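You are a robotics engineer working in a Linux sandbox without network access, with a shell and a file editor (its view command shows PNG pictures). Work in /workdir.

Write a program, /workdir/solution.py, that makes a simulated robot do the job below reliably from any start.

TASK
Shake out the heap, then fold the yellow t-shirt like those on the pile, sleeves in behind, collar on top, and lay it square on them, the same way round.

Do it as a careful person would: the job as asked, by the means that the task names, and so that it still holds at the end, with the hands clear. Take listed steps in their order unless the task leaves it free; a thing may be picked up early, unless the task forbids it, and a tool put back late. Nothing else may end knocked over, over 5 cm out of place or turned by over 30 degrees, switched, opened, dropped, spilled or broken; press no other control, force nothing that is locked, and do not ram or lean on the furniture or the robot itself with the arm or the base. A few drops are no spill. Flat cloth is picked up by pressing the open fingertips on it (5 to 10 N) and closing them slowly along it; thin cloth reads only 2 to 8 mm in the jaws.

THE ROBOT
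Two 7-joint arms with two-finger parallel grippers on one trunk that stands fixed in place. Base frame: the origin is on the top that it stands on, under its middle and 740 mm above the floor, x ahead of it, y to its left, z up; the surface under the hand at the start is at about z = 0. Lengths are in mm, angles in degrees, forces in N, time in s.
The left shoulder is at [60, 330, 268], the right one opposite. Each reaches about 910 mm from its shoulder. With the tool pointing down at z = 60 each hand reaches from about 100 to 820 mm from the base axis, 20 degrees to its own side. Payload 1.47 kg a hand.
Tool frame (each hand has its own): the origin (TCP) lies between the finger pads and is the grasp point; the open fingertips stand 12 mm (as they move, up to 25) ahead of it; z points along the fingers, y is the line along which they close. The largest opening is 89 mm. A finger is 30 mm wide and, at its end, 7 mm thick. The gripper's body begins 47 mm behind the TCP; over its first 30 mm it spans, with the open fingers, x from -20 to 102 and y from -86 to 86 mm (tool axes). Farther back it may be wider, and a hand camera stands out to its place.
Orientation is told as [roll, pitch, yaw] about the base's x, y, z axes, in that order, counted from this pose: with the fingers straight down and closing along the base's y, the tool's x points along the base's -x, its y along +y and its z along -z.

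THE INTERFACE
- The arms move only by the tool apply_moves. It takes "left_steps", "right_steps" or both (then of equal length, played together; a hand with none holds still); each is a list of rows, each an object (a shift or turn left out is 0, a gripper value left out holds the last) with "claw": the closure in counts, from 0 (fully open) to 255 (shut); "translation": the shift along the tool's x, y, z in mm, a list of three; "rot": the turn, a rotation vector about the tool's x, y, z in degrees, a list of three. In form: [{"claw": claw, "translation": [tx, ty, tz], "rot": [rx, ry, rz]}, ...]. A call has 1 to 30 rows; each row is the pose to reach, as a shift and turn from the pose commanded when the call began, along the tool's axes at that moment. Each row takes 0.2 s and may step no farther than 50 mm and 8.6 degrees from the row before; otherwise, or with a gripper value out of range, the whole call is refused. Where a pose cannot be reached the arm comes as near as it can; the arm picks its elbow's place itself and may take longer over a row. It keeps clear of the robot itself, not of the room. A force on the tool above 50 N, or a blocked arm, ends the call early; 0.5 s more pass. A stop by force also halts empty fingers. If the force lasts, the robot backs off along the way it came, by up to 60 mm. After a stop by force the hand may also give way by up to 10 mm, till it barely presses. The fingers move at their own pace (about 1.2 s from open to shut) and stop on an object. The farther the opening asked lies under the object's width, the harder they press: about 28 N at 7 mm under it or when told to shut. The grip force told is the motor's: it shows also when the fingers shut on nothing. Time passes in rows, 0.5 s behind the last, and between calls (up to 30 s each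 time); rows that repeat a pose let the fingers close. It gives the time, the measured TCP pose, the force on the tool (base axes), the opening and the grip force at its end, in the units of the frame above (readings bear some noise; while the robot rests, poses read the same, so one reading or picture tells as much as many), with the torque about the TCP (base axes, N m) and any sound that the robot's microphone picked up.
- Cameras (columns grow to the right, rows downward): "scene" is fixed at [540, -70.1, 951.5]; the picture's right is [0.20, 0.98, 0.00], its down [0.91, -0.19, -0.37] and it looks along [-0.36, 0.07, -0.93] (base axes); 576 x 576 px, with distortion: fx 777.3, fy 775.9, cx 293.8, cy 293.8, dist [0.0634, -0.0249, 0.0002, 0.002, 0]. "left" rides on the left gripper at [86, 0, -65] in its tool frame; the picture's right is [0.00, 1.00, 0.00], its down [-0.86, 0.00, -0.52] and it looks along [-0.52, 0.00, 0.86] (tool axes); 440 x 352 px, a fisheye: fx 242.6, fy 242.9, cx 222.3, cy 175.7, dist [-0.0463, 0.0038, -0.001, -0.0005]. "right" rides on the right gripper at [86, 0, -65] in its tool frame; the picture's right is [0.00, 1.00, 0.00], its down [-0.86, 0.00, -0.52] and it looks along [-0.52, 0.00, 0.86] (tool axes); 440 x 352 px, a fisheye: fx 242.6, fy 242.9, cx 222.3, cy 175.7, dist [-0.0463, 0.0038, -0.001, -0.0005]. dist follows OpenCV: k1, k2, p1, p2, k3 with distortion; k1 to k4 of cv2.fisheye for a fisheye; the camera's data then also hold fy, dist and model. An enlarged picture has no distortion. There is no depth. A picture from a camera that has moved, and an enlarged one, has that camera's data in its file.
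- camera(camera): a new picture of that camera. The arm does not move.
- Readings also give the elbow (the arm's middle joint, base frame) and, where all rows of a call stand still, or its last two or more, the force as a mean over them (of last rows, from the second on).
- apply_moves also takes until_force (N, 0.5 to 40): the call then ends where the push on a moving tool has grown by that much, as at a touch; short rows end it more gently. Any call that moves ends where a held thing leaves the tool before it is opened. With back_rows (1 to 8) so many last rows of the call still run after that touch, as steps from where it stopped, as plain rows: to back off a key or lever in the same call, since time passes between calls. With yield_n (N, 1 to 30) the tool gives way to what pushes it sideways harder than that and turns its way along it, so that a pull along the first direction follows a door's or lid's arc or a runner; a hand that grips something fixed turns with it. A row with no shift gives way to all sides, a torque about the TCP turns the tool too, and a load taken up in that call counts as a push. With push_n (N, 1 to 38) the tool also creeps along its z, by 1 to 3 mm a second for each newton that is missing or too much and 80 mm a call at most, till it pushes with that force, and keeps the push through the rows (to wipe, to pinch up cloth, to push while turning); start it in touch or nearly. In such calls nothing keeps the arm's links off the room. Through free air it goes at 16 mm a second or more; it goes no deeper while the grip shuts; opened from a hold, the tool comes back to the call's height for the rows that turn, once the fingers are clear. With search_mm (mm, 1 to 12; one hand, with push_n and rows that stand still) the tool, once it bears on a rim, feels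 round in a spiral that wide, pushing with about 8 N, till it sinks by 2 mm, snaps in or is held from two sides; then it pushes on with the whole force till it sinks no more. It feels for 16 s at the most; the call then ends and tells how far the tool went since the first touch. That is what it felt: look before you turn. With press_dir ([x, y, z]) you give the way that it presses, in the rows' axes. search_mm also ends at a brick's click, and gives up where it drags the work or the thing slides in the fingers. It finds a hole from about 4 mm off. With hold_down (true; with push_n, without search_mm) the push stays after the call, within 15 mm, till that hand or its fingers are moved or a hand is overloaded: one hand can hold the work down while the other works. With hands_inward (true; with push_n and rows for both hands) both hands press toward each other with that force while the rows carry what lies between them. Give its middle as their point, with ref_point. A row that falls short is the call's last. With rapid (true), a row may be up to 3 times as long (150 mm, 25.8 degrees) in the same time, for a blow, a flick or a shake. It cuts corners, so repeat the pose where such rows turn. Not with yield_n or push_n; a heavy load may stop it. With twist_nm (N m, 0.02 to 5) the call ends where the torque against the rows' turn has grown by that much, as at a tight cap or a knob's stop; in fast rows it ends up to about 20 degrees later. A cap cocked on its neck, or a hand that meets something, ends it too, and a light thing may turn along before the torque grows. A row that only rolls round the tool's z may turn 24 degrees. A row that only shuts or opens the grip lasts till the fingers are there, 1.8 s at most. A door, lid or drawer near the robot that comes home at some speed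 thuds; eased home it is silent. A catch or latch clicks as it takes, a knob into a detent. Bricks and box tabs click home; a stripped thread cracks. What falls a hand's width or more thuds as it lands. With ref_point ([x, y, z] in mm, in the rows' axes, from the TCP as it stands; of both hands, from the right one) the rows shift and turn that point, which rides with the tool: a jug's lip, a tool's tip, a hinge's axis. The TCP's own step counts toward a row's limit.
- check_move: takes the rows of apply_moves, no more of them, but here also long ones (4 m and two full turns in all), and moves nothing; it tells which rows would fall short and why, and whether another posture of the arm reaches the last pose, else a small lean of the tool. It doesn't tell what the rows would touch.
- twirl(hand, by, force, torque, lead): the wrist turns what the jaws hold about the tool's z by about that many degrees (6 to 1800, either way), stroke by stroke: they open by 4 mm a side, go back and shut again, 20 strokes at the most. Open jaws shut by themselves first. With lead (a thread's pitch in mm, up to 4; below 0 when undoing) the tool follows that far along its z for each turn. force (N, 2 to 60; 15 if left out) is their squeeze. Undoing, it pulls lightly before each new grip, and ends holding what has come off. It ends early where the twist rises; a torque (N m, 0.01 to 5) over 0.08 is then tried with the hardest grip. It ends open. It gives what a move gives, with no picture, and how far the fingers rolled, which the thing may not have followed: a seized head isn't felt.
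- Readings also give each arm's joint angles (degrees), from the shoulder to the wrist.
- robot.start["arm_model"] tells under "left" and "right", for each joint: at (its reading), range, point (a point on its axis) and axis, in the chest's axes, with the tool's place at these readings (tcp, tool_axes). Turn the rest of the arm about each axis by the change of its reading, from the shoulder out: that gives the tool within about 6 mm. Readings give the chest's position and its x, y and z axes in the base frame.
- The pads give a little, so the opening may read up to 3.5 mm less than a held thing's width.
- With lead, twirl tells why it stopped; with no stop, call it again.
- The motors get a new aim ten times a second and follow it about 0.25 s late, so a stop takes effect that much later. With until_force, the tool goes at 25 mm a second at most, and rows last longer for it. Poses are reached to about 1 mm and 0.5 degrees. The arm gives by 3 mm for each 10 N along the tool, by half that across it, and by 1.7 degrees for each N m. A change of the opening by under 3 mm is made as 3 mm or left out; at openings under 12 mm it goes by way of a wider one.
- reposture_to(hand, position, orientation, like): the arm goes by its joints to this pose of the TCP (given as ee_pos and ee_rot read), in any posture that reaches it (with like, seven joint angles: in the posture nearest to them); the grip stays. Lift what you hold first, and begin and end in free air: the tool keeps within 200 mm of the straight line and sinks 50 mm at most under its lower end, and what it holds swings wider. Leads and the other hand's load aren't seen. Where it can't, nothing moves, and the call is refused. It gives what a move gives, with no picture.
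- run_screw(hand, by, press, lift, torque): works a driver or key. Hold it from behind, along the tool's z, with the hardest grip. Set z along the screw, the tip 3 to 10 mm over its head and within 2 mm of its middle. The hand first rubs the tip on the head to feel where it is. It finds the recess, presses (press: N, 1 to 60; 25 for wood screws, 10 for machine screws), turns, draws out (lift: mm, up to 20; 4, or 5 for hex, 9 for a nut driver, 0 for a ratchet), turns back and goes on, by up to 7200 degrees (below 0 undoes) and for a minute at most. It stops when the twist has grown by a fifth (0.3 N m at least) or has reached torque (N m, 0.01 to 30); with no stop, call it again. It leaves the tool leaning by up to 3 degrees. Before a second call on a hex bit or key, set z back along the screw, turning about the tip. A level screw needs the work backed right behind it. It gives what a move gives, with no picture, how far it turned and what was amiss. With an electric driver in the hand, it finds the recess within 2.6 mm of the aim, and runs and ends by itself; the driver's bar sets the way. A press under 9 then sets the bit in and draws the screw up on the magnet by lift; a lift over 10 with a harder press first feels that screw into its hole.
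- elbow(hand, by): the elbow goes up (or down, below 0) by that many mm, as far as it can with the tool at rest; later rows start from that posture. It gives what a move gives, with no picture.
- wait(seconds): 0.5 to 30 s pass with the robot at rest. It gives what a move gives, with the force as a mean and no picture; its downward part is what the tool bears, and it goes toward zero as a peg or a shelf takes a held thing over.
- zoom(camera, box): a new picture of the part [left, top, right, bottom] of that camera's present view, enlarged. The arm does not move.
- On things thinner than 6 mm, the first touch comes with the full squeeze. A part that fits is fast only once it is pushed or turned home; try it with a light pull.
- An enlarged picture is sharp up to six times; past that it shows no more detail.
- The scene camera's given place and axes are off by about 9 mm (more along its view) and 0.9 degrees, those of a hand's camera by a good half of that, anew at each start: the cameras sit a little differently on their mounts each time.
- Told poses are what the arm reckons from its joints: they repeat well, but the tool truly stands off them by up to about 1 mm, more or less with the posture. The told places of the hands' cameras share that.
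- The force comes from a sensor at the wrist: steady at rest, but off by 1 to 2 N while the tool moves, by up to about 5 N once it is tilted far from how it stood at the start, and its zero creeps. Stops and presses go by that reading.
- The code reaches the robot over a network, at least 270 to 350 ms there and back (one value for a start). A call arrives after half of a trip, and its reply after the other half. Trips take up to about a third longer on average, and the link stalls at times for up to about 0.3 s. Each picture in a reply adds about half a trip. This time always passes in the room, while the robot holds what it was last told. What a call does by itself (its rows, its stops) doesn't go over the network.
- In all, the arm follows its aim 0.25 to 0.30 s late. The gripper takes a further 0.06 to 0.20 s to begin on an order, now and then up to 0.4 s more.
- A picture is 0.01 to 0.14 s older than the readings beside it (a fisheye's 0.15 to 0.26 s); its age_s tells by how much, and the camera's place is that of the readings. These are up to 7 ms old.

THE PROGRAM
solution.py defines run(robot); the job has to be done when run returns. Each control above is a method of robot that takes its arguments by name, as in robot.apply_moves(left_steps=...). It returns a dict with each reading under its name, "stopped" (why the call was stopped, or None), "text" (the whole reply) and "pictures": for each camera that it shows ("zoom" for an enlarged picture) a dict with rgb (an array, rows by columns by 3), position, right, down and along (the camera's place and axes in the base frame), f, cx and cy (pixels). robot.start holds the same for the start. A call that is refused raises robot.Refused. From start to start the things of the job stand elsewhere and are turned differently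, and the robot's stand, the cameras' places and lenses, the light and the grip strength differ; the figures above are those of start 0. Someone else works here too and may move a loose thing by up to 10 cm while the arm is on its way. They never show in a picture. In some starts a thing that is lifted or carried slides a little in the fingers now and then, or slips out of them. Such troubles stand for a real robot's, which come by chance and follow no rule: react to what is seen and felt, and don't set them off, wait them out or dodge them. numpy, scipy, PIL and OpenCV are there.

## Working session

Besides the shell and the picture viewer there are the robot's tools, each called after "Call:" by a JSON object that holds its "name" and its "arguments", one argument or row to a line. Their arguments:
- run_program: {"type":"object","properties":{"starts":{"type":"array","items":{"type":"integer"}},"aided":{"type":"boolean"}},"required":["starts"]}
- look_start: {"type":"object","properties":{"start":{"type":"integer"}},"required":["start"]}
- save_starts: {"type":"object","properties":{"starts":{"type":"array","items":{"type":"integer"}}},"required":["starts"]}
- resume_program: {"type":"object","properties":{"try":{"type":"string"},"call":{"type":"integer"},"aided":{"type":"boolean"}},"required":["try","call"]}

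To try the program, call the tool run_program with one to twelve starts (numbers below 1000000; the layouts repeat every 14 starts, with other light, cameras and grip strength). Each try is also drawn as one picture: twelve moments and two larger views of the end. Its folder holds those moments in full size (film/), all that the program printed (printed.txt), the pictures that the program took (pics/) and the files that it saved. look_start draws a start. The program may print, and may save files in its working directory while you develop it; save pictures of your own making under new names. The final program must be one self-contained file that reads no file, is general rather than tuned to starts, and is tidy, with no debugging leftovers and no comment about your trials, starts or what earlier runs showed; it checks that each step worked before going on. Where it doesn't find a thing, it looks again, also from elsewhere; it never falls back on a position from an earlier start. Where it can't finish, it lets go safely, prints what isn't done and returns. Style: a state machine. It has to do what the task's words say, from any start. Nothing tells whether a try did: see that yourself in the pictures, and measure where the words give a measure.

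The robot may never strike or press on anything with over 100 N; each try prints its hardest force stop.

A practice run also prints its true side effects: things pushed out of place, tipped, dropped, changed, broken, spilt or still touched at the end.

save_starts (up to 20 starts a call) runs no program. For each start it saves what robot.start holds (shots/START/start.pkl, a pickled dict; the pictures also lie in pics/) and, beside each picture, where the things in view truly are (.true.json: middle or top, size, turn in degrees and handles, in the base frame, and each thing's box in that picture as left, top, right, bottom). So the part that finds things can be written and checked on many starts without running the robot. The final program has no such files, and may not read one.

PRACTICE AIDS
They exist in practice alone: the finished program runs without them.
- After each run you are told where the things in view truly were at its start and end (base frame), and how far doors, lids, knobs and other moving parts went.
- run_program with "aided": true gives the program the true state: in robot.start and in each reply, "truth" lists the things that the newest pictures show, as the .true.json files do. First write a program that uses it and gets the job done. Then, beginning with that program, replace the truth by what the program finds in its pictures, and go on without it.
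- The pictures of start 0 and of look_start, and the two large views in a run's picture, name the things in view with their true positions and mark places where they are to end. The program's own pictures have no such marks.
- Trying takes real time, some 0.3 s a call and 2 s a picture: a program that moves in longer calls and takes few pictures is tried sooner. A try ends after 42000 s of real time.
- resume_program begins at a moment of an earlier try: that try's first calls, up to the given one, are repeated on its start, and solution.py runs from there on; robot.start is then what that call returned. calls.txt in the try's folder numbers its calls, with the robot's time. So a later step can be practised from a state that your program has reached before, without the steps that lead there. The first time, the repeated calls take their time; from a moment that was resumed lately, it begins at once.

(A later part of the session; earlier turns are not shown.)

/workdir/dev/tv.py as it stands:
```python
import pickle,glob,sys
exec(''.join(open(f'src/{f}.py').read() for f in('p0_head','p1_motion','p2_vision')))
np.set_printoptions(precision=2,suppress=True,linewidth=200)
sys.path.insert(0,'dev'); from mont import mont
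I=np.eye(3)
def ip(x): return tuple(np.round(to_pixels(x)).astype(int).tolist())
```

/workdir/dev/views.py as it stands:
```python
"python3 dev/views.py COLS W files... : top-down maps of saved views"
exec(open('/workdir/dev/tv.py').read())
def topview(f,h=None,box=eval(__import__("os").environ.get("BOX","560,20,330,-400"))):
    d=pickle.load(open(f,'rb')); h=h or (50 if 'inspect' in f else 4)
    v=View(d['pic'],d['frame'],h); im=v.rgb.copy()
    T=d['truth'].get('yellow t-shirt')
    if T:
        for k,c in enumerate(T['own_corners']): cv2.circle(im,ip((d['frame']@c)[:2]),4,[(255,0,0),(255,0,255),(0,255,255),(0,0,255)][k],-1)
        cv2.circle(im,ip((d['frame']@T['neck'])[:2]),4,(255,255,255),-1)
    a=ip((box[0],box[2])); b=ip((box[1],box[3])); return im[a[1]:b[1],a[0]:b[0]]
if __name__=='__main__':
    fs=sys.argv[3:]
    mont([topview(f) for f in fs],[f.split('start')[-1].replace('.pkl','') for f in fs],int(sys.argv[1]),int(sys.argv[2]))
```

```bash
cd /workdir && cat dev/sum.py dev/lays.py; python3 dev/sum.py 036 | cut -c1-700; for s in 238 252 266 280; do echo "### $s"; grep -E "^== |cross w|pic v|^[a-z_]+:|span" runs/036_start$s/log.txt | grep -v "== assess" | sed -E 's/   #[0-9]+ pic (v[0-9]+).*/   \1/' | tr '\n' ' ' | sed 's/== /\n/g' | cut -c1-230 | grep -v -E "^(take_edge|turn_over) *$"; done
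```

```text
import glob,re,sys
for d in sorted(glob.glob('/workdir/runs/%s_*'%sys.argv[1])):
    L=open(d+'/log.txt').read().split('\n'); seq=[]
    for l in L:
        if l.startswith('==') and 'assess' not in l: seq.append(l[3:10])
        m=re.search(r'pic v(\d+)_',l)
        if m and m.group(1)!='01': seq.append(m.group(1))
        if l.startswith('   span'): seq.append('s'+l[8:])
        if l.startswith('   short'): seq.append('short'+l[9:])
        m=re.match(r'[a-z_]+: (.*)',l)
        if m: seq.append('<'+m.group(1)[:48]+'>')
        if 'Error' in l: seq.append(l)
    print(d.split('start')[-1],' '.join(seq[1:]))
import glob,re,sys
for d in sorted(glob.glob('/workdir/runs/%s_*'%sys.argv[1])):
    print(d[-3:]); g=dr=sp=''; last=''
    for l in open(d+'/log.txt'):
        l=l.strip()
        if l.startswith('==') and 'assess' not in l and 'lay_and' not in l: last=l[3:11]
        if l.startswith('grips'): g=re.sub(r"[{}'\[\]():,]|\.0","",l[6:])
        if l.startswith('drag end'): dr=re.sub(r"[{}'\[\]():,]|\.0","",l[9:]).split(); dr=' '.join(dr[i] for i in(0,2,3,5))
        if l.startswith('span'): sp=l[5:]
        m=re.search(r'pic v(\d+)_',l)
        if m: v=m.group(1)
        if l.startswith('shape'): pr='F' if int(l.split('print ')[1].split()[0])>150 else 'b'
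        if l.startswith('cross') and last!='let_go': print('  ',v,last,pr,(g if last=='turn_ove' else '').ljust(34),(dr+' s'+sp if last!='fold_far' else '').ljust(20),re.sub(r'len \d+ hemskew|taper|rough|line','',l[6:]))
225 02 spread 03 shake_o s432 04 take_ed shake_o s364 05 take_ed shake_o s314 take_sl 06 07 lay_and s397 08 turn_ov lay_and s396 09 turn_ov lay_and s403 10 turn_ov lay_and s400 11 fold_fa 12 fold_in 13 carry 14 15 short40 [[-2, -28, 87, -19, 14, 87], [-17, -27, 87, -19, 14, 87], [-16, -27, 87, -19, 14, 87], [-16, -27, 87, -19, 14, 87], [-15, -27, 87, -19, 14, 87]] pat inspect 16
226 02 spread 03 shake_o s355 04 take_ed shake_o s323 05 take_ed shake_o s367 06 take_ed shake_o s327 take_sl 07 lay_and s405 08 turn_ov lay_and s394 09 turn_ov lay_and s409 10 fold_fa 11 fold_in 12 carry 13 14 short40 [[-3, -21, 90, -20, 13, 89], [-17, -19, 90, -21, 13, 89], [-17, -19, 90, -20, 13, 89], [-16, -19, 90, -20, 13, 89], [-15, -19, 90, -20, 13, 89]] pat inspect 15
228 02 spread 03 shake_o s352 04 take_ed shake_o s322 take_sl 05 lay_and s401 06 turn_ov lay_and s342 07 turn_ov lay_and s401 08 fold_fa 09 fold_in 10 carry 11 12 short40 [[-17, -15, 96, -21, 11, 96], [-18, -16, 96, -37, 10, 96], [-18, -16, 96, -35, 10, 96], [-18, -16, 96, -32, 10, 96], [-18, -16, 96, -28, 11, 96]] pat inspect 13 lay_aga short40 [[-17, -15, 276, -21, 11, 276], [-18, -16, 276, -39, 9, 276], [-18, -16, 276, -37, 10, 276], [-18, -16, 276, -33, 10, 276], [-18, -16, 276, -30, 10, 276]] pat inspect 14
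230 02 spread 03 shake_o s349 04 take_ed shake_o s312 take_sl 05 lay_and s402 06 turn_ov lay_and s404 07 turn_ov lay_and s400 08 fold_fa 09 fold_in 10 carry 11 12 <a hand has not caught all layers of the folded s> let_go 13 carry 14 15 short40 [[-3, -21, 86, -19, 15, 86], [-17, -18, 86, -23, 15, 86], [-17, -18, 86, -22, 15, 86], [-16, -18, 86, -20, 15, 86], [-16, -18, 86, -19, 15, 86]] pat inspect 16
231 02 spread 03 shake_o s437 04 take_ed shake_o s378 05 take_ed shake_o s313 take_sl 06 lay_and s381 07 turn_ov lay_and s391 08 fold_fa 09 fold_in 10 carry 11 12 short50 [[-11, -44, 96, -21, 11, 96], [-35, -45, 96, -21, 11, 96], [-34, -45, 96, -21, 11, 96], [-25, -37, 96, -21, 11, 96], [-32, -37, 96, -21, 11, 96]] pat inspect 13 spread 14 shake_o s417 15 take_ed shake_o s310 16 take_ed shake_o s315 17 take_ed shake_o s415 18 take_ed shake_o s315 take_sl 19 lay_and s390 20 turn_ov lay_and s380 21 turn_ov lay_and s387 22 turn_ov lay_and s402 23 fold_fa 24 fold_in 25 carry 26 27 short60 [[-11, -44, 98, -21, 11, 98], [-34, -46, 98, -21, 11, 98], [-34, -45, 98, -21, 11, 98], [-33, -45, 98, -21, 
233 02 spread 03 shake_o s352 04 take_ed shake_o s335 take_sl 05 <the collar is not seen> let_go 06 turn_ov lay_and s390 07 turn_ov lay_and s405 08 fold_fa 09 fold_in 10 carry 11 12 short40 [[-3, -22, 90, -20, 13, 90], [-17, -20, 90, -21, 13, 90], [-16, -20, 90, -20, 13, 90], [-24, -20, 90, -20, 13, 90], [-15, -20, 90, -20, 13, 90]] pat inspect 13
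235 02 spread 03 shake_o s323 04 take_ed shake_o s511 05 take_ed shake_o s224 06 take_ed shake_o s304 07 take_ed shake_o s360 08 take_ed shake_o s310 take_sl 09 lay_and s397 10 turn_ov lay_and s349 11 turn_ov lay_and s385 12 fold_fa 13 fold_in 14 carry 15 16 short40 [[0, -47, 94, -20, 12, 274], [-24, -47, 94, -20, 12, 274], [-24, -46, 94, -20, 12, 274], [-23, -46, 94, -20, 12, 274], [-22, -46, 94, -20, 12, 274]] pat inspect 17 spread 18 shake_o s296 19 take_ed shake_o s230 20 take_ed shake_o s348 21 take_ed shake_o s415 22 take_ed shake_o s487 23 take_ed shake_o s324 take_sl 24 25 lay_and s393 26 turn_ov lay_and s393 27 turn_ov lay_and s392 28 fold_fa 29 fold_in 30 carry 31 32 short40 [[-8, 
236 02 spread 03 shake_o s319 04 take_ed shake_o s305 take_sl 05 lay_and s398 06 turn_ov lay_and s365 07 turn_ov lay_and s379 08 fold_fa 09 fold_in <the cloth is out of reach> let_go 10 fold_in <the cloth is out of reach> let_go 11 fold_in <the cloth is out of reach> let_go 12 spread 13 shake_o s476 14 take_ed shake_o s338 15 take_ed shake_o s315 take_sl 16 17 lay_and s391 18 turn_ov lay_and s404 19 turn_ov lay_and s400 20 fold_fa 21 fold_in 22 carry 23 24 short40 [[-7, -12, 82, -17, 16, 82], [-21, -11, 82, -34, 18, 82], [-21, -11, 82, -30, 18, 82], [-21, -11, 82, -25, 17, 82], [-21, -11, 82, -21, 17, 82]] pat inspect 25 spread 26 shake_o s358 27 take_ed shake_o s250 28 take_ed shake_o s368 
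238 02 spread 03 <the right hand holds no cloth> let_go 04 spread 05 shake_o s461 06 take_ed shake_o s210 07 take_ed shake_o s318 take_sl 08 09 lay_and s410 10 turn_ov lay_and s335 11 turn_ov lay_and s390 12 turn_ov lay_and s400 13 turn_ov lay_and s417 14 turn_ov lay_and s417 15 turn_ov lay_and s413 16 take_ed shake_o s406 17 take_ed spread 18 shake_o s484 19 take_ed shake_o s412 20 take_ed shake_o s354 21 take_ed shake_o s336 take_sl 22 23 24 25 lay_and s389 26 turn_ov lay_and s422 27 turn_ov lay_and s407 28 turn_ov lay_and s412 29 turn_ov lay_and s413 30 turn_ov lay_and s409 31 fold_fa 32 turn_ov lay_and s362 33
252 02 spread 03 shake_o s359 04 take_ed shake_o s313 05 take_ed shake_o s255 06 take_ed shake_o s381 07 take_ed <stopped in row 4 (right hand): the held thing le> let_go 08 take_ed shake_o s554 09 take_ed shake_o s449 10 take_ed shake_o s321 take_sl 11 12 lay_and s391 13 turn_ov lay_and s404 14 turn_ov lay_and s408 15 fold_fa 16 turn_ov lay_and s422 17 turn_ov lay_and s388 18 turn_ov lay_and s412 19 turn_ov lay_and s406 20 take_ed shake_o s377 21 take_ed shake_o <the cloth did not come taut> let_go 22 spread 23 shake_o s439 24 take_ed <the left hand holds no cloth> let_go 25 take_ed shake_o s323 26 take_ed shake_o s370 27 take_ed shake_o s310 take_sl 28 29 30 31 lay_and s380 32 turn_ov lay_
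266 02 spread 03 shake_o s362 04 take_ed shake_o s313 take_sl 05 06 07 08 lay_and s390 09 turn_ov lay_and s413 10 turn_ov lay_and s417 11 fold_fa 12 turn_ov lay_and <stopped in row 11 (left hand): the held thing le> let_go 13 spread 14 shake_o s431 15 take_ed shake_o s430 16 take_ed shake_o s331 take_sl 17 18 19 20 lay_and s386 21 turn_ov lay_and s412 22 fold_fa 23 turn_ov lay_and s439 24 turn_ov lay_and s407 25 take_ed shake_o s247 26 take_ed shake_o s515 27 take_ed shake_o s330 take_sl 28 29 lay_and s392 30 turn_ov lay_and s405 31 turn_ov lay_and s397 32 fold_fa 33 fold_in 34 carry 35 36 short40 [[-19, -15, 95, -21, 12, 95], [-23, -16, 95, -21, 12, 95], [-23, -16, 95, -21, 12, 95], [-22, -
280 02 spread 03 shake_o s347 04 take_ed shake_o s312 05 take_ed shake_o s364 06 take_ed shake_o s318 take_sl 07 08 <the collar is not seen> let_go 09 take_ed shake_o s365 10 take_ed shake_o s312 take_sl 11 12 13 14 lay_and s389 15 turn_ov lay_and s404 16 turn_ov lay_and s406 17 turn_ov lay_and s408 18 turn_ov lay_and s414 19 fold_fa 20 fold_in 21 carry 22 23 short40 [[-19, -15, 95, -21, 12, 95], [-23, -16, 95, -21, 12, 95], [-23, -16, 95, -21, 12, 95], [-22, -16, 95, -21, 12, 95], [-21, -15, 95, -21, 12, 95]] pat inspect 24
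### 238

survey    v01    v02 
spread    v03 spread: the right hand holds no cloth 
let_go    v04 
spread    v05 
shake_out    span 461    v06 
shake_out    span 210    v07 
shake_out    span 318 
take_sleeve    v08    v09 
lay_and_fold_near_side    span 410    v10    cross w 247 282 len 419 hemskew 13.3 taper 5.9 rough 6/2/1 beyond 88 ang -3.7 near 64 collar 94 line 97 errs [-1, 4] 
lay_and_fold_near_side    span 335    v11    cross w 270 309 len 457 hemskew 1.6 taper 5.8 rough 2/1/2 beyond 22 ang -8.4 near 100 collar 137 line 97 errs [-1, 4] 
lay_and_fold_near_side    span 390    v12    cross w 286 285 len 483 hemskew 0.7 taper 0.2 rough 8/1/3 beyond 77 ang 3.4 near 62 collar 93 line 97 errs [-6, 4] 
lay_and_fold_near_side    span 400    v13    cross w 285 304 len 490 hemskew 0.3 taper 2.7 rough 6/1/1 beyond 18 ang -5.1 near 99 collar 126 line 97 errs [-6, 3] 
lay_and_fold_near_side    span 417    v14    cross w 283 328 len 490 hemskew 2.1 taper 6.3 rough 2/1/1 beyond 3 ang -7.4 near 96 collar 142 line 97 errs [0, 1] 
lay_and_fold_near_side    span 417    v15    cross w 284 301 len 485 hemskew 0.3 taper 2.3 rough 4/1/1 beyond 27 ang -3.5 near 92 collar 130 line 97 errs [0, 1] 
lay_and_fold_near_side    span 413    v16    cross w 288 295 len 482 hemskew 1.5 taper 1.0 rough 5/2/1 beyond 35 ang -1.8 near 91 collar 127 line 97 errs [0, 1] 
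shake_out    span 406    v17 
spread    v18 
shake_out    span 484    v19 
shake_out    span 412    v20 
shake_out    span 354    v21 
shake_out    span 336 
take_sleeve    v22    v23    v24    v25 
lay_and_fold_near_side    span 389    v26    cross w 229 297 len 472 hemskew 4.2 taper 9.9 rough 9/1/15 beyond 78 ang -8.0 near 56 collar 89 line 97 errs [0, 1] 
lay_and_fold_near_side    span 422    v27    cross w 283 311 len 492 hemskew 0.7 taper 3.9 rough 6/1/1 beyond 9 ang -6.8 near 103 collar 135 line 97 errs [0, 1] 
lay_and_fold_near_side    span 407    v28    cross w 297 284 len 486 hemskew 0.4 taper 1.8 rough 10/1/1 beyond 69 ang 3.8 near 70 collar 101 line 97 errs [-6, 5] 
lay_and_fold_near_side    span 412    v29    cross w 278 311 len 483 hemskew 1.2 taper 4.7 rough 3/1/1 beyond 20 ang -6.3 near 96 collar 129 line 97 errs [-3, 2] 
lay_and_fold_near_side    span 413    v30    cross w 290 283 len 484 hemskew 0.8 taper 1.0 rough 4/2/1 beyond 46 ang 0.5 near 87 collar 126 line 97 errs [-3, 2] 
lay_and_fold_near_side    span 409    v31    cross w 294 302 len 481 hemskew 2.4 taper 1.1 rough 5/1/1 beyond 29 ang -1.0 near 87 collar 126 line 97 errs [-3, 4] 
fold_far_side    v32    cross w 202 250 len 485 hemskew 2.6 taper 6.7 rough 4/33/4 beyond 35 ang -1.8 near 85 collar 123 line 97 errs [-3, 4] 
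lay_and_fold_near_side    span 362    v33    cross w 209 291 len 468 hemskew 4.3 taper 11.9 rough 40/9/2 beyond 86 ang -8.8 near 62 collar 181 line 97 errs [-3, 4] 
### 252

survey    v01    v02 
spread    v03 
shake_out    span 359    v04 
shake_out    span 313    v05 
shake_out    span 255    v06 
shake_out    span 381    v07 
take_edge take_edge: stopped in row 4 (right hand): the held thing left the tool; the commanded pose is now the measured one 
let_go    v08 
shake_out    span 554    v09 
shake_out    span 449    v10 
shake_out    span 321 
take_sleeve    v11    v12 
lay_and_fold_near_side    span 391    v13    cross w 221 278 len 470 hemskew 2.4 taper 8.4 rough 6/2/19 beyond 76 ang -5.7 near 56 collar 74 line 92 errs [-1, 4] 
lay_and_fold_near_side    span 404    v14    cross w 267 306 len 482 hemskew 2.0 taper 5.6 rough 3/1/1 beyond 28 ang -7.5 near 91 collar 124 line 92 errs [-1, 4] 
lay_and_fold_near_side    span 408    v15    cross w 272 293 len 485 hemskew 0.1 taper 3.1 rough 4/1/1 beyond 47 ang -2.4 near 79 collar 121 line 92 errs [-3, 0] 
fold_far_side    v16    cross w 201 247 len 482 hemskew 0.6 taper 6.5 rough 6/16/2 beyond 20 ang -1.4 near 78 collar 121 line 92 errs [-3, 0] 
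lay_and_fold_near_side    span 422    v17    cross w 221 283 len 487 hemskew 1.5 taper 8.8 rough 10/1/1 beyond 70 ang -8.0 near 78 collar 104 line 92 errs [-8, -5] 
lay_and_fold_near_side    span 388    v18    cross w 277 310 len 487 hemskew 1.3 taper 4.6 rough 4/1/1 beyond 23 ang -5.0 near 85 collar 134 line 92 errs [-4, -8] 
lay_and_fold_near_side    span 412    v19    cross w 290 317 len 482 hemskew 1.8 taper 3.9 rough 4/1/1 beyond 7 ang -5.0 near 92 collar 133 line 92 errs [1, -5] 
lay_and_fold_near_side    span 406    v20    cross w 289 286 len 486 hemskew 0.0 taper 0.5 rough 7/1/1 beyond 47 ang 0.7 near 78 collar 120 line 92 errs [1, -5] 
shake_out    span 377    v21 
shake_out shake_out: the cloth did not come taut 
let_go    v22 
spread    v23 
shake_out    span 439    v24 
take_edge take_edge: the left hand holds no cloth 
let_go    v25 
shake_out    span 323    v26 
shake_out    span 370    v27 
shake_out    span 310 
take_sleeve    v28    v29    v30    v31 
lay_and_fold_near_side    span 380    v32    cross w 212 292 len 473 hemskew 2.1 taper 11.7 rough 13/2/7 beyond 79 ang -7.1 near 44 collar 96 line 92 errs [1, -5] 
lay_and_fold_near_side    span 403    v33    cross w 285 304 len 479 hemskew 0.6 taper 2.7 rough 4/1/1 beyond 31 ang -3.8 near 87 collar 126 line 92 errs [3, -5] 
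### 266

survey    v01    v02 
spread    v03 
shake_out    span 362    v04 
shake_out    span 313 
take_sleeve    v05    v06    v07    v08 
lay_and_fold_near_side    span 390    v09    cross w 245 282 len 480 hemskew 1.1 taper 5.2 rough 6/1/1 beyond 89 ang -4.5 near 57 collar 95 line 93 errs [-1, 4] 
lay_and_fold_near_side    span 413    v10    cross w 274 299 len 482 hemskew 0.6 taper 3.5 rough 5/1/1 beyond 41 ang -5.2 near 84 collar 121 line 93 errs [-1, 1] 
lay_and_fold_near_side    span 417    v11    cross w 287 302 len 483 hemskew 0.7 taper 2.2 rough 7/1/1 beyond 30 ang -3.9 near 92 collar 116 line 93 errs [1, 3] 
fold_far_side    v12    cross w 213 258 len 485 hemskew 2.2 taper 6.4 rough 6/17/2 beyond 19 ang -5.1 near 94 collar 116 line 93 errs [1, 3] 
lay_and_fold_near_side lay_and_fold_near_side: stopped in row 11 (left hand): the held thing left the tool; the commanded pose is now the measured one 
let_go    v13 
spread    v14 
shake_out    span 431    v15 
shake_out    span 430    v16 
shake_out    span 331 
take_sleeve    v17    v18    v19    v20 
lay_and_fold_near_side    span 386    v21    cross w 250 292 len 466 hemskew 1.4 taper 6.2 rough 7/1/2 beyond 82 ang -5.0 near 57 collar 86 line 93 errs [1, 3] 
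lay_and_fold_near_side    span 412    v22    cross w 276 303 len 485 hemskew 1.0 taper 3.8 rough 5/2/1 beyond 33 ang -6.3 near 94 collar 125 line 93 errs [2, 0] 
fold_far_side    v23    cross w 198 252 len 482 hemskew 2.5 taper 7.7 rough 5/36/2 beyond 37 ang -5.3 near 93 collar 125 line 93 errs [2, 0] 
lay_and_fold_near_side    span 439    v24    cross w 264 154 len 452 hemskew 2.2 taper 17.1 rough 3/2/1 beyond 109 ang 15.2 near 95 collar inf line 93 errs [2, 0] 
lay_and_fold_near_side    span 407    v25    cross w 261 218 len 473 hemskew 10.0 taper 6.1 rough 4/58/5 beyond 126 ang 9.6 near 57 collar 88 line 93 errs [2, 0] 
shake_out    span 247    v26 
shake_out    span 515    v27 
shake_out    span 330 
take_sleeve    v28    v29 
lay_and_fold_near_side    span 392    v30    cross w 278 276 len 485 hemskew 0.0 taper 0.3 rough 5/1/1 beyond 92 ang 4.2 near 54 collar 87 line 93 errs [2, 0] 
lay_and_fold_near_side    span 405    v31    cross w 278 296 len 481 hemskew 1.1 taper 2.5 rough 3/1/1 beyond 28 ang -5.6 near 98 collar 120 line 93 errs [2, -1] 
lay_and_fold_near_side    span 397    v32    cross w 285 296 len 478 hemskew 0.7 taper 1.5 rough 2/1/1 beyond 37 ang -1.5 near 83 collar 104 line 93 errs [1, 0] 
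fold_far_side    v33    cross w 216 231 len 482 hemskew 0.9 taper 2.2 rough 3/8/2 beyond 9 ang -0.9 near 85 collar 102 line 93 errs [1, 0] 
fold_in_half    v34 
carry    v35    v36 
pat 
inspect    v37 
### 280

survey    v01    v02 
spread    v03 
shake_out    span 347    v04 
shake_out    span 312    v05 
shake_out    span 364    v06 
shake_out    span 318 
take_sleeve    v07    v08 take_sleeve: the collar is not seen 
let_go    v09 
shake_out    span 365    v10 
shake_out    span 312 
take_sleeve    v11    v12    v13    v14 
lay_and_fold_near_side    span 389    v15    cross w 262 279 len 480 hemskew 0.4 taper 2.4 rough 6/1/1 beyond 88 ang -0.9 near 55 collar 84 line 94 errs [-1, 4] 
lay_and_fold_near_side    span 404    v16    cross w 269 312 len 488 hemskew 2.5 taper 6.1 rough 4/1/2 beyond 23 ang -9.8 near 100 collar 133 line 94 errs [3, -1] 
lay_and_fold_near_side    span 406    v17    cross w 288 281 len 487 hemskew 1.2 taper 1.0 rough 8/1/1 beyond 75 ang 3.6 near 64 collar 98 line 94 errs [-2, 0] 
lay_and_fold_near_side    span 408    v18    cross w 289 308 len 483 hemskew 1.2 taper 2.6 rough 7/1/1 beyond 13 ang -5.5 near 101 collar 128 line 94 errs [0, 1] 
lay_and_fold_near_side    span 414    v19    cross w 288 297 len 481 hemskew 1.3 taper 1.3 rough 5/3/1 beyond 46 ang 0.2 near 75 collar 109 line 94 errs [-1, 2] 
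fold_far_side    v20    cross w 215 227 len 479 hemskew 1.9 taper 1.8 rough 6/4/3 beyond 4 ang 0.9 near 77 collar 109 line 94 errs [-1, 2] 
fold_in_half    v21 
carry    v22    v23 
pat 
inspect    v24 
```

```bash
cd /workdir && python3 dev/lays.py 036 | awk '/^238/,0' | cut -c1-150; BOX=480,0,250,-520 python3 dev/views.py 3 520 runs/036_start238/v{10,11,12,13,14,15,28,29,30,31,32}_assess.pkl runs/036_start252/v{15,16}_assess.pkl runs/036_start266/v{11,12}_assess.pkl
```

```text
238
   10 take_sle b                                    90 118 88 45 s410    w 247 282  13.3  5.9  6/2/1 beyond 88 ang -3.7 near 64 collar 94  97 errs [-1
   11 turn_ove F l 318 35 -4 0 r 301 -279 266 0     80 68 50 49 s335     w 270 309  1.6  5.8  2/1/2 beyond 22 ang -8.4 near 100 collar 137  97 errs [-
   12 turn_ove b l 388 -49 172 0 r 326 -413 262 0   80 68 50 49 s390     w 286 285  0.7  0.2  8/1/3 beyond 77 ang 3.4 near 62 collar 93  97 errs [-6, 
   13 turn_ove F l 342 40 3 0 r 338 -346 273 0      90 110 50 48 s400    w 285 304  0.3  2.7  6/1/1 beyond 18 ang -5.1 near 99 collar 126  97 errs [-6
   14 turn_ove b l 387 8 175 0 r 341 -385 265 0     73 45 50 46 s417     w 283 328  2.1  6.3  2/1/1 beyond 3 ang -7.4 near 96 collar 142  97 errs [0, 
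   15 turn_ove F l 390 -7 173 0 r 344 -401 263 0    80 70 51 45 s417     w 284 301  0.3  2.3  4/1/1 beyond 27 ang -3.5 near 92 collar 130  97 errs [0,
   16 turn_ove b l 381 7 177 0 r 346 -376 267 0     80 70 51 45 s413     w 288 295  1.5  1.0  5/2/1 beyond 35 ang -1.8 near 91 collar 127  97 errs [0,
   26 take_sle F                                    70 91 88 45 s389     w 229 297  4.2  9.9  9/1/15 beyond 78 ang -8.0 near 56 collar 89  97 errs [0,
   27 turn_ove b l 306 40 -8 0 r 269 -352 262 0     100 100 51 45 s422   w 283 311  0.7  3.9  6/1/1 beyond 9 ang -6.8 near 103 collar 135  97 errs [0,
   28 turn_ove F l 391 -4 173 0 r 340 -400 263 0    80 70 51 45 s407     w 297 284  0.4  1.8  10/1/1 beyond 69 ang 3.8 near 70 collar 101  97 errs [-6
   29 turn_ove b l 346 49 4 0 r 352 -341 274 0      100 108 50 50 s412   w 278 311  1.2  4.7  3/1/1 beyond 20 ang -6.3 near 96 collar 129  97 errs [-3
   30 turn_ove F l 385 1 174 0 r 340 -385 264 0     80 65 51 45 s413     w 290 283  0.8  1.0  4/2/1 beyond 46 ang 0.5 near 87 collar 126  97 errs [-3,
   31 turn_ove b l 372 13 181 0 r 349 -365 271 0    80 65 51 45 s409     w 294 302  2.4  1.1  5/1/1 beyond 29 ang -1.0 near 87 collar 126  97 errs [-3
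   32 fold_far b                                                         w 202 250  2.6  6.7  4/33/4 beyond 35 ang -1.8 near 85 collar 123  97 errs [-
   33 turn_ove F l 323 -36 177 0 r 275 -368 267 0   80 65 50 49 s362     w 209 291  4.3  11.9  40/9/2 beyond 86 ang -8.8 near 62 collar 181  97 errs [
252
   13 take_sle b                                    60 82 84 45 s391     w 221 278  2.4  8.4  6/2/19 beyond 76 ang -5.7 near 56 collar 74  92 errs [-1
   14 turn_ove F l 298 31 -6 0 r 263 -351 264 0     100 119 50 57 s404   w 267 306  2.0  5.6  3/1/1 beyond 28 ang -7.5 near 91 collar 124  92 errs [-1
   15 turn_ove b l 376 2 172 0 r 317 -385 262 0     70 56 50 57 s408     w 272 293  0.1  3.1  4/1/1 beyond 47 ang -2.4 near 79 collar 121  92 errs [-3
   16 fold_far b                                                         w 201 247  0.6  6.5  6/16/2 beyond 20 ang -1.4 near 78 collar 121  92 errs [-
   17 turn_ove F l 307 30 -2 0 r 272 -378 268 0     100 101 50 48 s422   w 221 283  1.5  8.8  10/1/1 beyond 70 ang -8.0 near 78 collar 104  92 errs [-
   18 turn_ove b l 334 -5 172 0 r 280 -375 262 0    80 61 54 45 s388     w 277 310  1.3  4.6  4/1/1 beyond 23 ang -5.0 near 85 collar 134  92 errs [-4
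   19 turn_ove F l 375 -10 175 0 r 332 -400 265 0   70 49 56 45 s412     w 290 317  1.8  3.9  4/1/1 beyond 7 ang -5.0 near 92 collar 133  92 errs [1, 
   20 turn_ove b l 381 5 175 0 r 349 -384 265 0     80 78 54 45 s406     w 289 286  0.0  0.5  7/1/1 beyond 47 ang 0.7 near 78 collar 120  92 errs [1, 
   32 take_sle b                                    70 97 84 45 s380     w 212 292  2.1  11.7  13/2/7 beyond 79 ang -7.1 near 44 collar 96  92 errs [1
   33 turn_ove F l 295 22 -7 0 r 257 -365 263 0     100 106 54 45 s403   w 285 304  0.6  2.7  4/1/1 beyond 31 ang -3.8 near 87 collar 126  92 errs [3,
266
   09 take_sle b                                    70 95 86 45 s390     w 245 282  1.1  5.2  6/1/1 beyond 89 ang -4.5 near 57 collar 95  93 errs [-1,
   10 turn_ove F l 313 22 176 0 r 277 -370 266 0    80 73 50 54 s413     w 274 299  0.6  3.5  5/1/1 beyond 41 ang -5.2 near 84 collar 121  93 errs [-1
   11 turn_ove b l 363 13 175 0 r 323 -379 265 0    70 54 50 48 s417     w 287 302  0.7  2.2  7/1/1 beyond 30 ang -3.9 near 92 collar 116  93 errs [1,
   12 fold_far b                                                         w 213 258  2.2  6.4  6/17/2 beyond 19 ang -5.1 near 94 collar 116  93 errs [1
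   21 take_sle F                                    70 95 86 45 s386     w 250 292  1.4  6.2  7/1/2 beyond 82 ang -5.0 near 57 collar 86  93 errs [1, 
   22 turn_ove b l 307 50 -5 0 r 287 -340 265 0     100 105 50 51 s412   w 276 303  1.0  3.8  5/2/1 beyond 33 ang -6.3 near 94 collar 125  93 errs [2,
   23 fold_far b                                                         w 198 252  2.5  7.7  5/36/2 beyond 37 ang -5.3 near 93 collar 125  93 errs [2
   24 turn_ove b l 301 43 -5 0 r 262 -371 265 0     100 137 50 46 s439   w 264 154  2.2  17.1  3/2/1 beyond 109 ang 15.2 near 95 collar inf  93 errs [
   25 turn_ove b l 328 15 15 0 r 328 -300 285 0     90 153 50 46 s407    w 261 218  10.0  6.1  4/58/5 beyond 126 ang 9.6 near 57 collar 88  93 errs [2
   30 take_sle b                                    60 80 86 45 s392     w 278 276  0.0  0.3  5/1/1 beyond 92 ang 4.2 near 54 collar 87  93 errs [2, 0
   31 turn_ove F l 333 55 4 0 r 331 -328 274 0      100 151 50 46 s405   w 278 296  1.1  2.5  3/1/1 beyond 28 ang -5.6 near 98 collar 120  93 errs [2,
   32 turn_ove b l 378 10 174 0 r 331 -374 264 0    80 77 51 45 s397     w 285 296  0.7  1.5  2/1/1 beyond 37 ang -1.5 near 83 collar 104  93 errs [1,
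   33 fold_far b                                                         w 216 231  0.9  2.2  3/8/2 beyond 9 ang -0.9 near 85 collar 102  93 errs [1, 
280
   15 take_sle b                                    70 94 86 45 s389     w 262 279  0.4  2.4  6/1/1 beyond 88 ang -0.9 near 55 collar 84  94 errs [-1,
   16 turn_ove F l 315 39 -1 0 r 300 -352 89 0      100 117 50 53 s404   w 269 312  2.5  6.1  4/1/2 beyond 23 ang -9.8 near 100 collar 133  94 errs [3
   17 turn_ove b l 388 -9 170 0 r 317 -399 260 0    70 60 52 45 s406     w 288 281  1.2  1.0  8/1/1 beyond 75 ang 3.6 near 64 collar 98  94 errs [-2, 
   18 turn_ove F l 333 52 4 0 r 341 -345 274 0      90 102 60 65 s408    w 289 308  1.2  2.6  7/1/1 beyond 13 ang -5.5 near 101 collar 128  94 errs [0
   19 turn_ove b l 388 1 175 0 r 344 -385 265 0     70 54 50 47 s414     w 288 297  1.3  1.3  5/3/1 beyond 46 ang 0.2 near 75 collar 109  94 errs [-1,
   20 fold_far b                                                         w 215 227  1.9  1.8  6/4/3 beyond 4 ang 0.9 near 77 collar 109  94 errs [-1, 
```

View /tmp/m0.png

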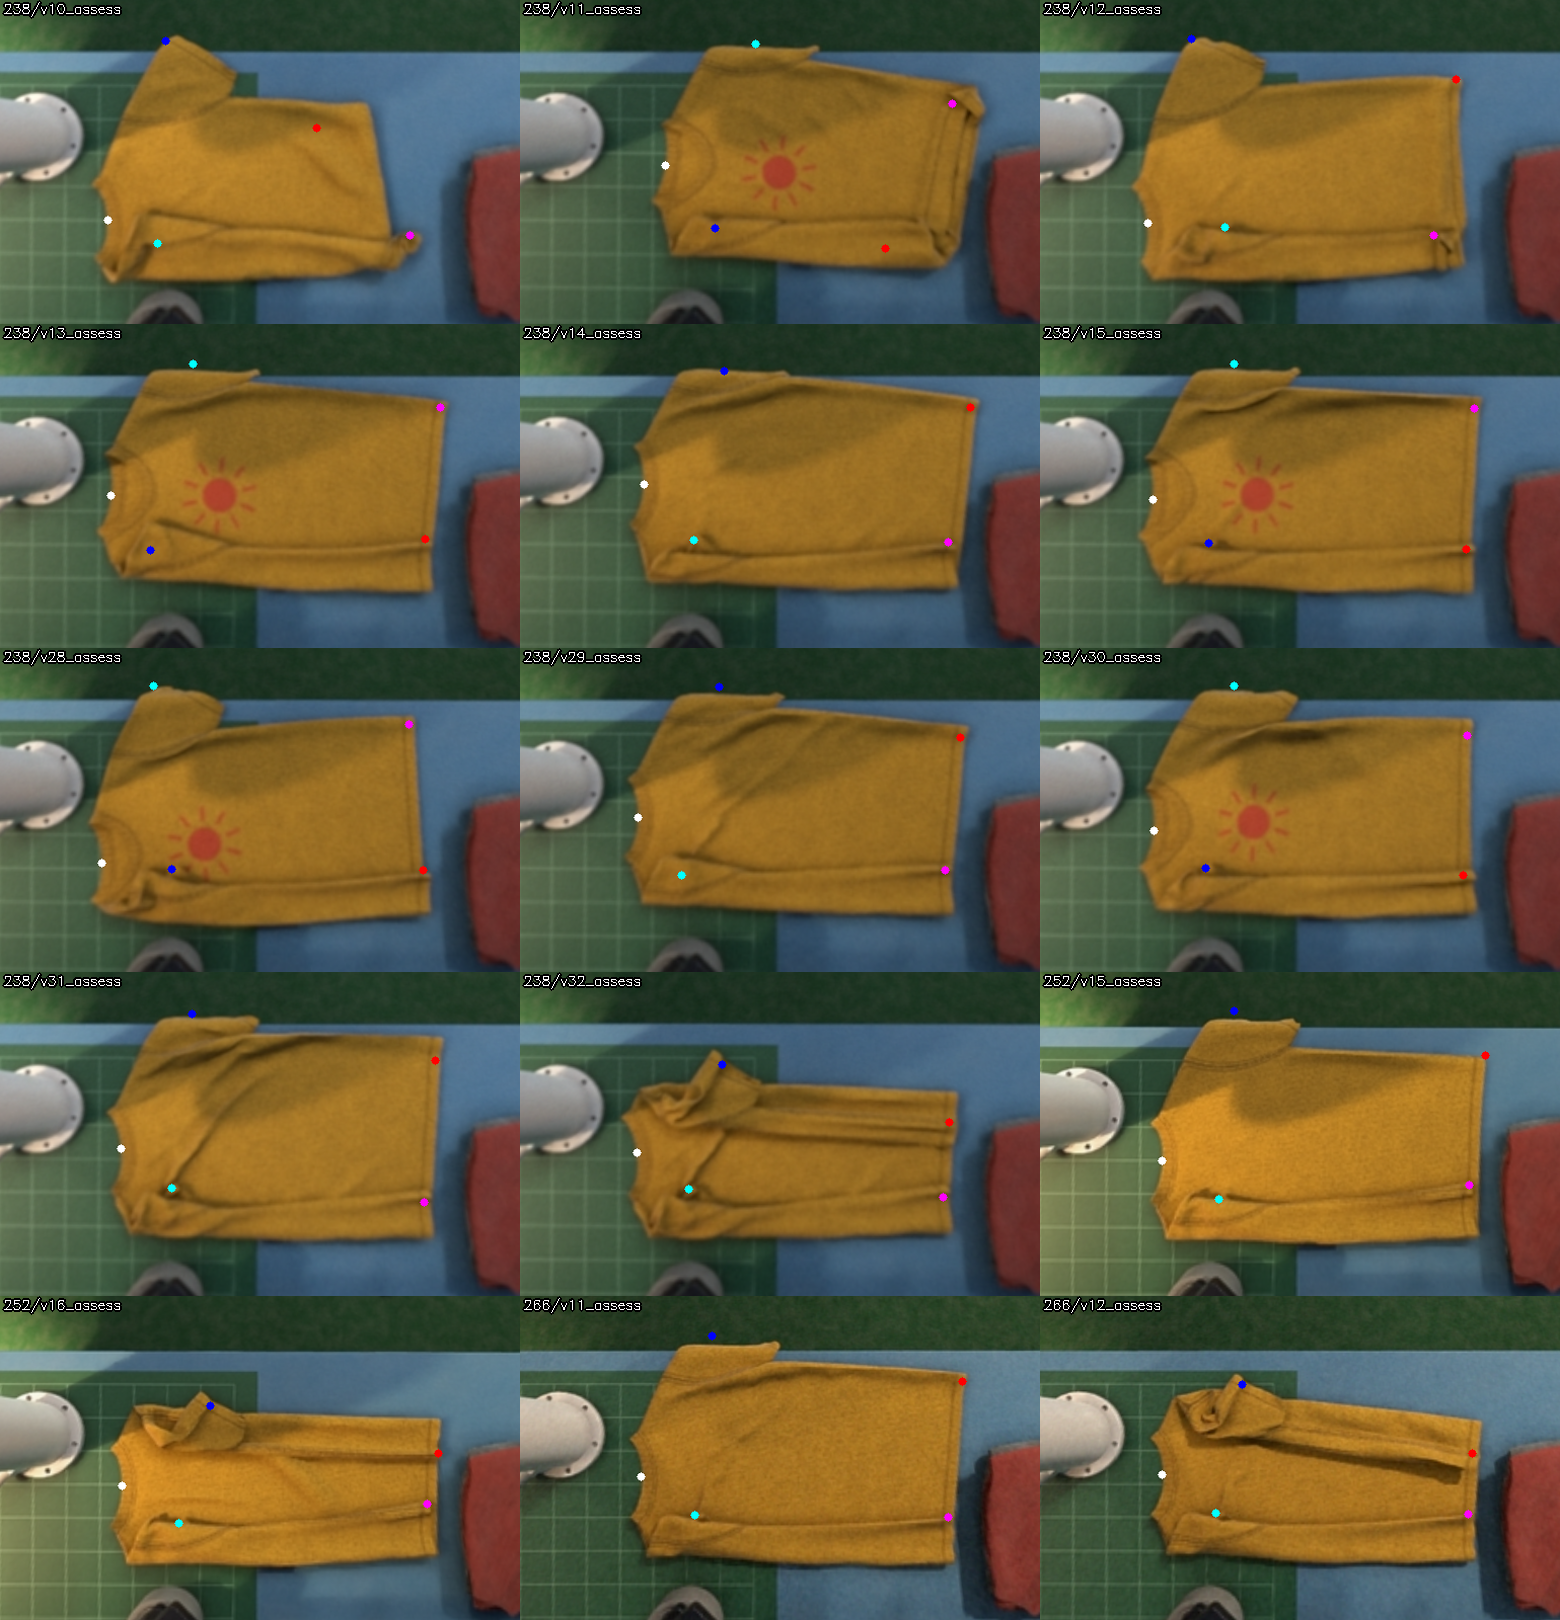

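```bash
cd /workdir && for v in v10 v12 v13 v14 v15 v28 v30; do echo "## $v"; grep -B22 "pic ${v}_assess" runs/036_start238/log.txt | grep -E "apply|drag|lean" | tail -11 | head -9 | cut -c1-170; done; ls runs/036_start238/pics | head -5; ls runs/036_start238/pics | wc -l
```

```text
## v10
      plan worst 10 now 52 elbow err 3 2 lean [-3.  8.  2.] [  8.   0. 105.]
   #71 t=232.9 [2132] apply l [215, 277, 466] F[2, -2, 0] o4.0 r [513, -30, 466] F[-2, 2, 0] o2.9 stopped in row 9 (right hand): the force on the tool changed by as much 
   #72 t=236.3 [2165] apply l [224, 268, 464] F[1, -1, 0] o3.2 r [505, -23, 464] F[0, 1, 0] o2.3  
      plan worst 28 now 53 elbow err 1 1 lean [-8. 18.  2.] [  8.   0. 105.]
   drag end [([90.0, 38.0], 118), ([88.0, -372.0], 45)]
   #73 t=242.3 [2232] apply l [46, 92, 144] F[1, -1, -1] o3.6 r [332, -196, 68] F[-1, 1, 0] o2.3  
      plan worst 11 now 7 elbow err 2 1 lean [-24.  24.   2.] [-16.   0. 105.]
   #74 t=246.3 [2274] apply l [106, 146, 141] F[0, 0, 0] o40.4 r [363, -161, 142] F[0, 0, -1] o40.4  
      plan worst 21 now 20 elbow err 4 1 lean [-1. 20.  2.] [-16.   8. 105.]
## v12
      plan worst 30 now 50 elbow err 5 2 lean [ -3.   8. 180.] [  8.   0. 270.]
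   #91 t=309.8 [2608] apply l [221, 271, 466] F[2, -2, 0] o4.0 r [506, -23, 465] F[-2, 2, 0] o3.2 stopped in row 7 (right hand): the force on the tool changed by as much 
   #92 t=312.4 [2634] apply l [229, 261, 465] F[0, -1, 0] o3.6 r [497, -16, 465] F[0, 0, 0] o3.2  
      plan worst 24 now 52 elbow err 0 1 lean [ -7.  16. 180.] [  8.   0. 270.]
   drag end [([80.0, 28.0], 68), ([50.0, -362.0], 49)]
   #93 t=318.1 [2694] apply l [42, 80, 96] F[0, 0, 0] o3.6 r [301, -218, 73] F[0, 0, 0] o3.2  
      plan worst 18 now 21 elbow err 5 3 lean [-16.   8. 180.] [-24.   8. 270.]
   #94 t=322.0 [2731] apply l [98, 123, 142] F[-1, 0, 0] o40.8 r [381, -125, 141] F[0, 0, 0] o40.0  
      plan worst 22 now 32 elbow err 4 1 lean [ -4.  14. 180.] [-16.   0. 270.]
## v13
      plan worst 12 now 51 elbow err 4 1 lean [-3.  8. -0.] [  8.   0. 270.]
   #101 t=350.2 [2833] apply l [217, 274, 466] F[2, -2, 0] o2.0 r [510, -25, 463] F[-2, 2, 0] o2.9 stopped in row 8 (right hand): the force on the tool changed by as much
   #102 t=353.0 [2855] apply l [227, 264, 465] F[0, -1, 0] o2.0 r [501, -19, 466] F[0, 0, 0] o2.9  
      plan worst 26 now 52 elbow err 4 1 lean [-7. 17. -0.] [  8.   0. 270.]
   drag end [([90.0, 33.0], 110), ([50.0, -367.0], 48)]
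   #103 t=359.2 [2903] apply l [52, 88, 135] F[1, -1, 0] o2.0 r [305, -219, 72] F[0, 0, 0] o2.9  
      plan worst 11 now 12 elbow err 56 1 lean [-24.  24.  -0.] [-24.   8. 270.]
   #104 t=363.2 [2934] apply l [107, 139, 142] F[0, -1, 0] o40.0 r [384, -127, 142] F[0, 0, 0] o40.8  
      plan worst 21 now 33 elbow err 2 1 lean [-2. 18. -0.] [-16.   0. 270.]
## v14
      plan worst 30 now 51 elbow err 1 1 lean [ -3.   8. 180.] [  8.   0. 270.]
   #111 t=387.7 [3019] apply l [213, 281, 465] F[2, -2, 0] o1.6 r [515, -32, 465] F[-2, 2, 0] o2.9 stopped in row 9 (left hand): the force on the tool changed by as much 
   #112 t=391.1 [3039] apply l [222, 270, 466] F[0, -1, 0] o1.6 r [507, -24, 465] F[-1, 0, 0] o2.9  
      plan worst 28 now 53 elbow err 2 0 lean [ -9.  19. 180.] [  8.   0. 270.]
   drag end [([73.0, 42.0], 45), ([50.0, -375.0], 46)]
   #113 t=396.5 [3075] apply l [32, 83, 70] F[1, -1, 0] o1.6 r [310, -226, 69] F[0, 0, 0] o3.2  
      plan worst 13 now 15 elbow err 4 2 lean [-16.  16. 180.] [-24.   0. 270.]
   #114 t=400.6 [3101] apply l [87, 128, 141] F[0, 0, 0] o40.8 r [391, -136, 141] F[0, 0, 0] o40.0  
      plan worst 20 now 33 elbow err 4 1 lean [ -2.  16. 180.] [-16.   0. 270.]
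## v15
      plan worst 30 now 51 elbow err 2 0 lean [ -3.   8. 180.] [  8.   0. 270.]
   #120 t=421.0 [3182] apply l [213, 280, 466] F[2, -2, 0] o3.6 r [515, -34, 465] F[-2, 2, 0] o2.9 stopped in row 9 (right hand): the force on the tool changed by as much
   #121 t=423.8 [3205] apply l [223, 271, 465] F[0, -1, 0] o3.2 r [507, -25, 465] F[0, 1, 0] o2.9  
      plan worst 27 now 52 elbow err 3 2 lean [ -9.  19. 180.] [  8.   0. 270.]
   drag end [([80.0, 42.0], 70), ([51.0, -376.0], 45)]
   #122 t=430.4 [3262] apply l [29, 89, 96] F[1, -1, 0] o2.9 r [315, -230, 69] F[0, 0, 0] o2.9  
      plan worst 15 now 15 elbow err 3 1 lean [ -8.   8. 180.] [-16.  16. 270.]
   #123 t=434.4 [3289] apply l [88, 133, 141] F[0, 0, 0] o40.8 r [391, -136, 140] F[0, 0, 0] o40.8  
      plan worst 21 now 33 elbow err 4 0 lean [ -1.  17. 180.] [-16.   0. 270.]
## v28
      plan worst 30 now 51 elbow err 2 0 lean [ -3.   8. 180.] [  8.   0. 270.]
   #216 t=752.8 [5543] apply l [216, 277, 465] F[2, -2, 0] o3.2 r [512, -29, 465] F[-2, 2, 0] o2.9 stopped in row 8 (right hand): the force on the tool changed by as much
   #217 t=755.5 [5571] apply l [225, 267, 465] F[1, -1, 0] o2.9 r [503, -21, 465] F[-1, 0, 0] o2.9  
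      plan worst 27 now 52 elbow err 1 2 lean [ -8.  18. 180.] [  8.   0. 270.]
   drag end [([80.0, 37.0], 70), ([51.0, -370.0], 45)]
   #218 t=761.9 [5633] apply l [41, 83, 96] F[1, 0, 0] o2.9 r [306, -217, 66] F[0, 0, 0] o2.9  
      plan worst 21 now 22 elbow err 5 2 lean [-16.  16. 180.] [-24.   0. 270.]
   #219 t=765.9 [5662] apply l [94, 128, 142] F[0, -1, 0] o40.0 r [385, -130, 139] F[0, 0, 0] o40.8  
      plan worst 20 now 32 elbow err 1 1 lean [ -2.  16. 180.] [-16.   0. 270.]
## v30
      plan worst 30 now 51 elbow err 2 1 lean [ -3.   8. 180.] [  8.   0. 270.]
   #236 t=830.6 [5982] apply l [213, 279, 465] F[2, -3, 0] o2.9 r [514, -31, 465] F[-2, 2, 0] o2.9 stopped in row 9 (left hand): the force on the tool changed by as much 
   #237 t=833.2 [6005] apply l [223, 269, 464] F[1, -1, 0] o2.9 r [505, -23, 465] F[-1, 0, 0] o2.9  
      plan worst 28 now 52 elbow err 2 2 lean [ -9.  19. 180.] [  8.   0. 270.]
   drag end [([80.0, 40.0], 65), ([51.0, -373.0], 45)]
   #238 t=839.7 [6063] apply l [30, 88, 91] F[1, -1, 0] o2.3 r [309, -224, 69] F[0, 1, 0] o2.9  
      plan worst 16 now 16 elbow err 5 1 lean [ -8.   8. 180.] [-24.   0. 270.]
   #239 t=843.8 [6088] apply l [86, 131, 141] F[0, -1, 0] o40.4 r [389, -136, 142] F[0, 0, 0] o40.8  
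      plan worst 20 now 32 elbow err 4 1 lean [ -2.  16. 180.] [-16.   0. 270.]
000_left.json
000_left.png
000_right.json
000_right.png
000_scene.json
84
```

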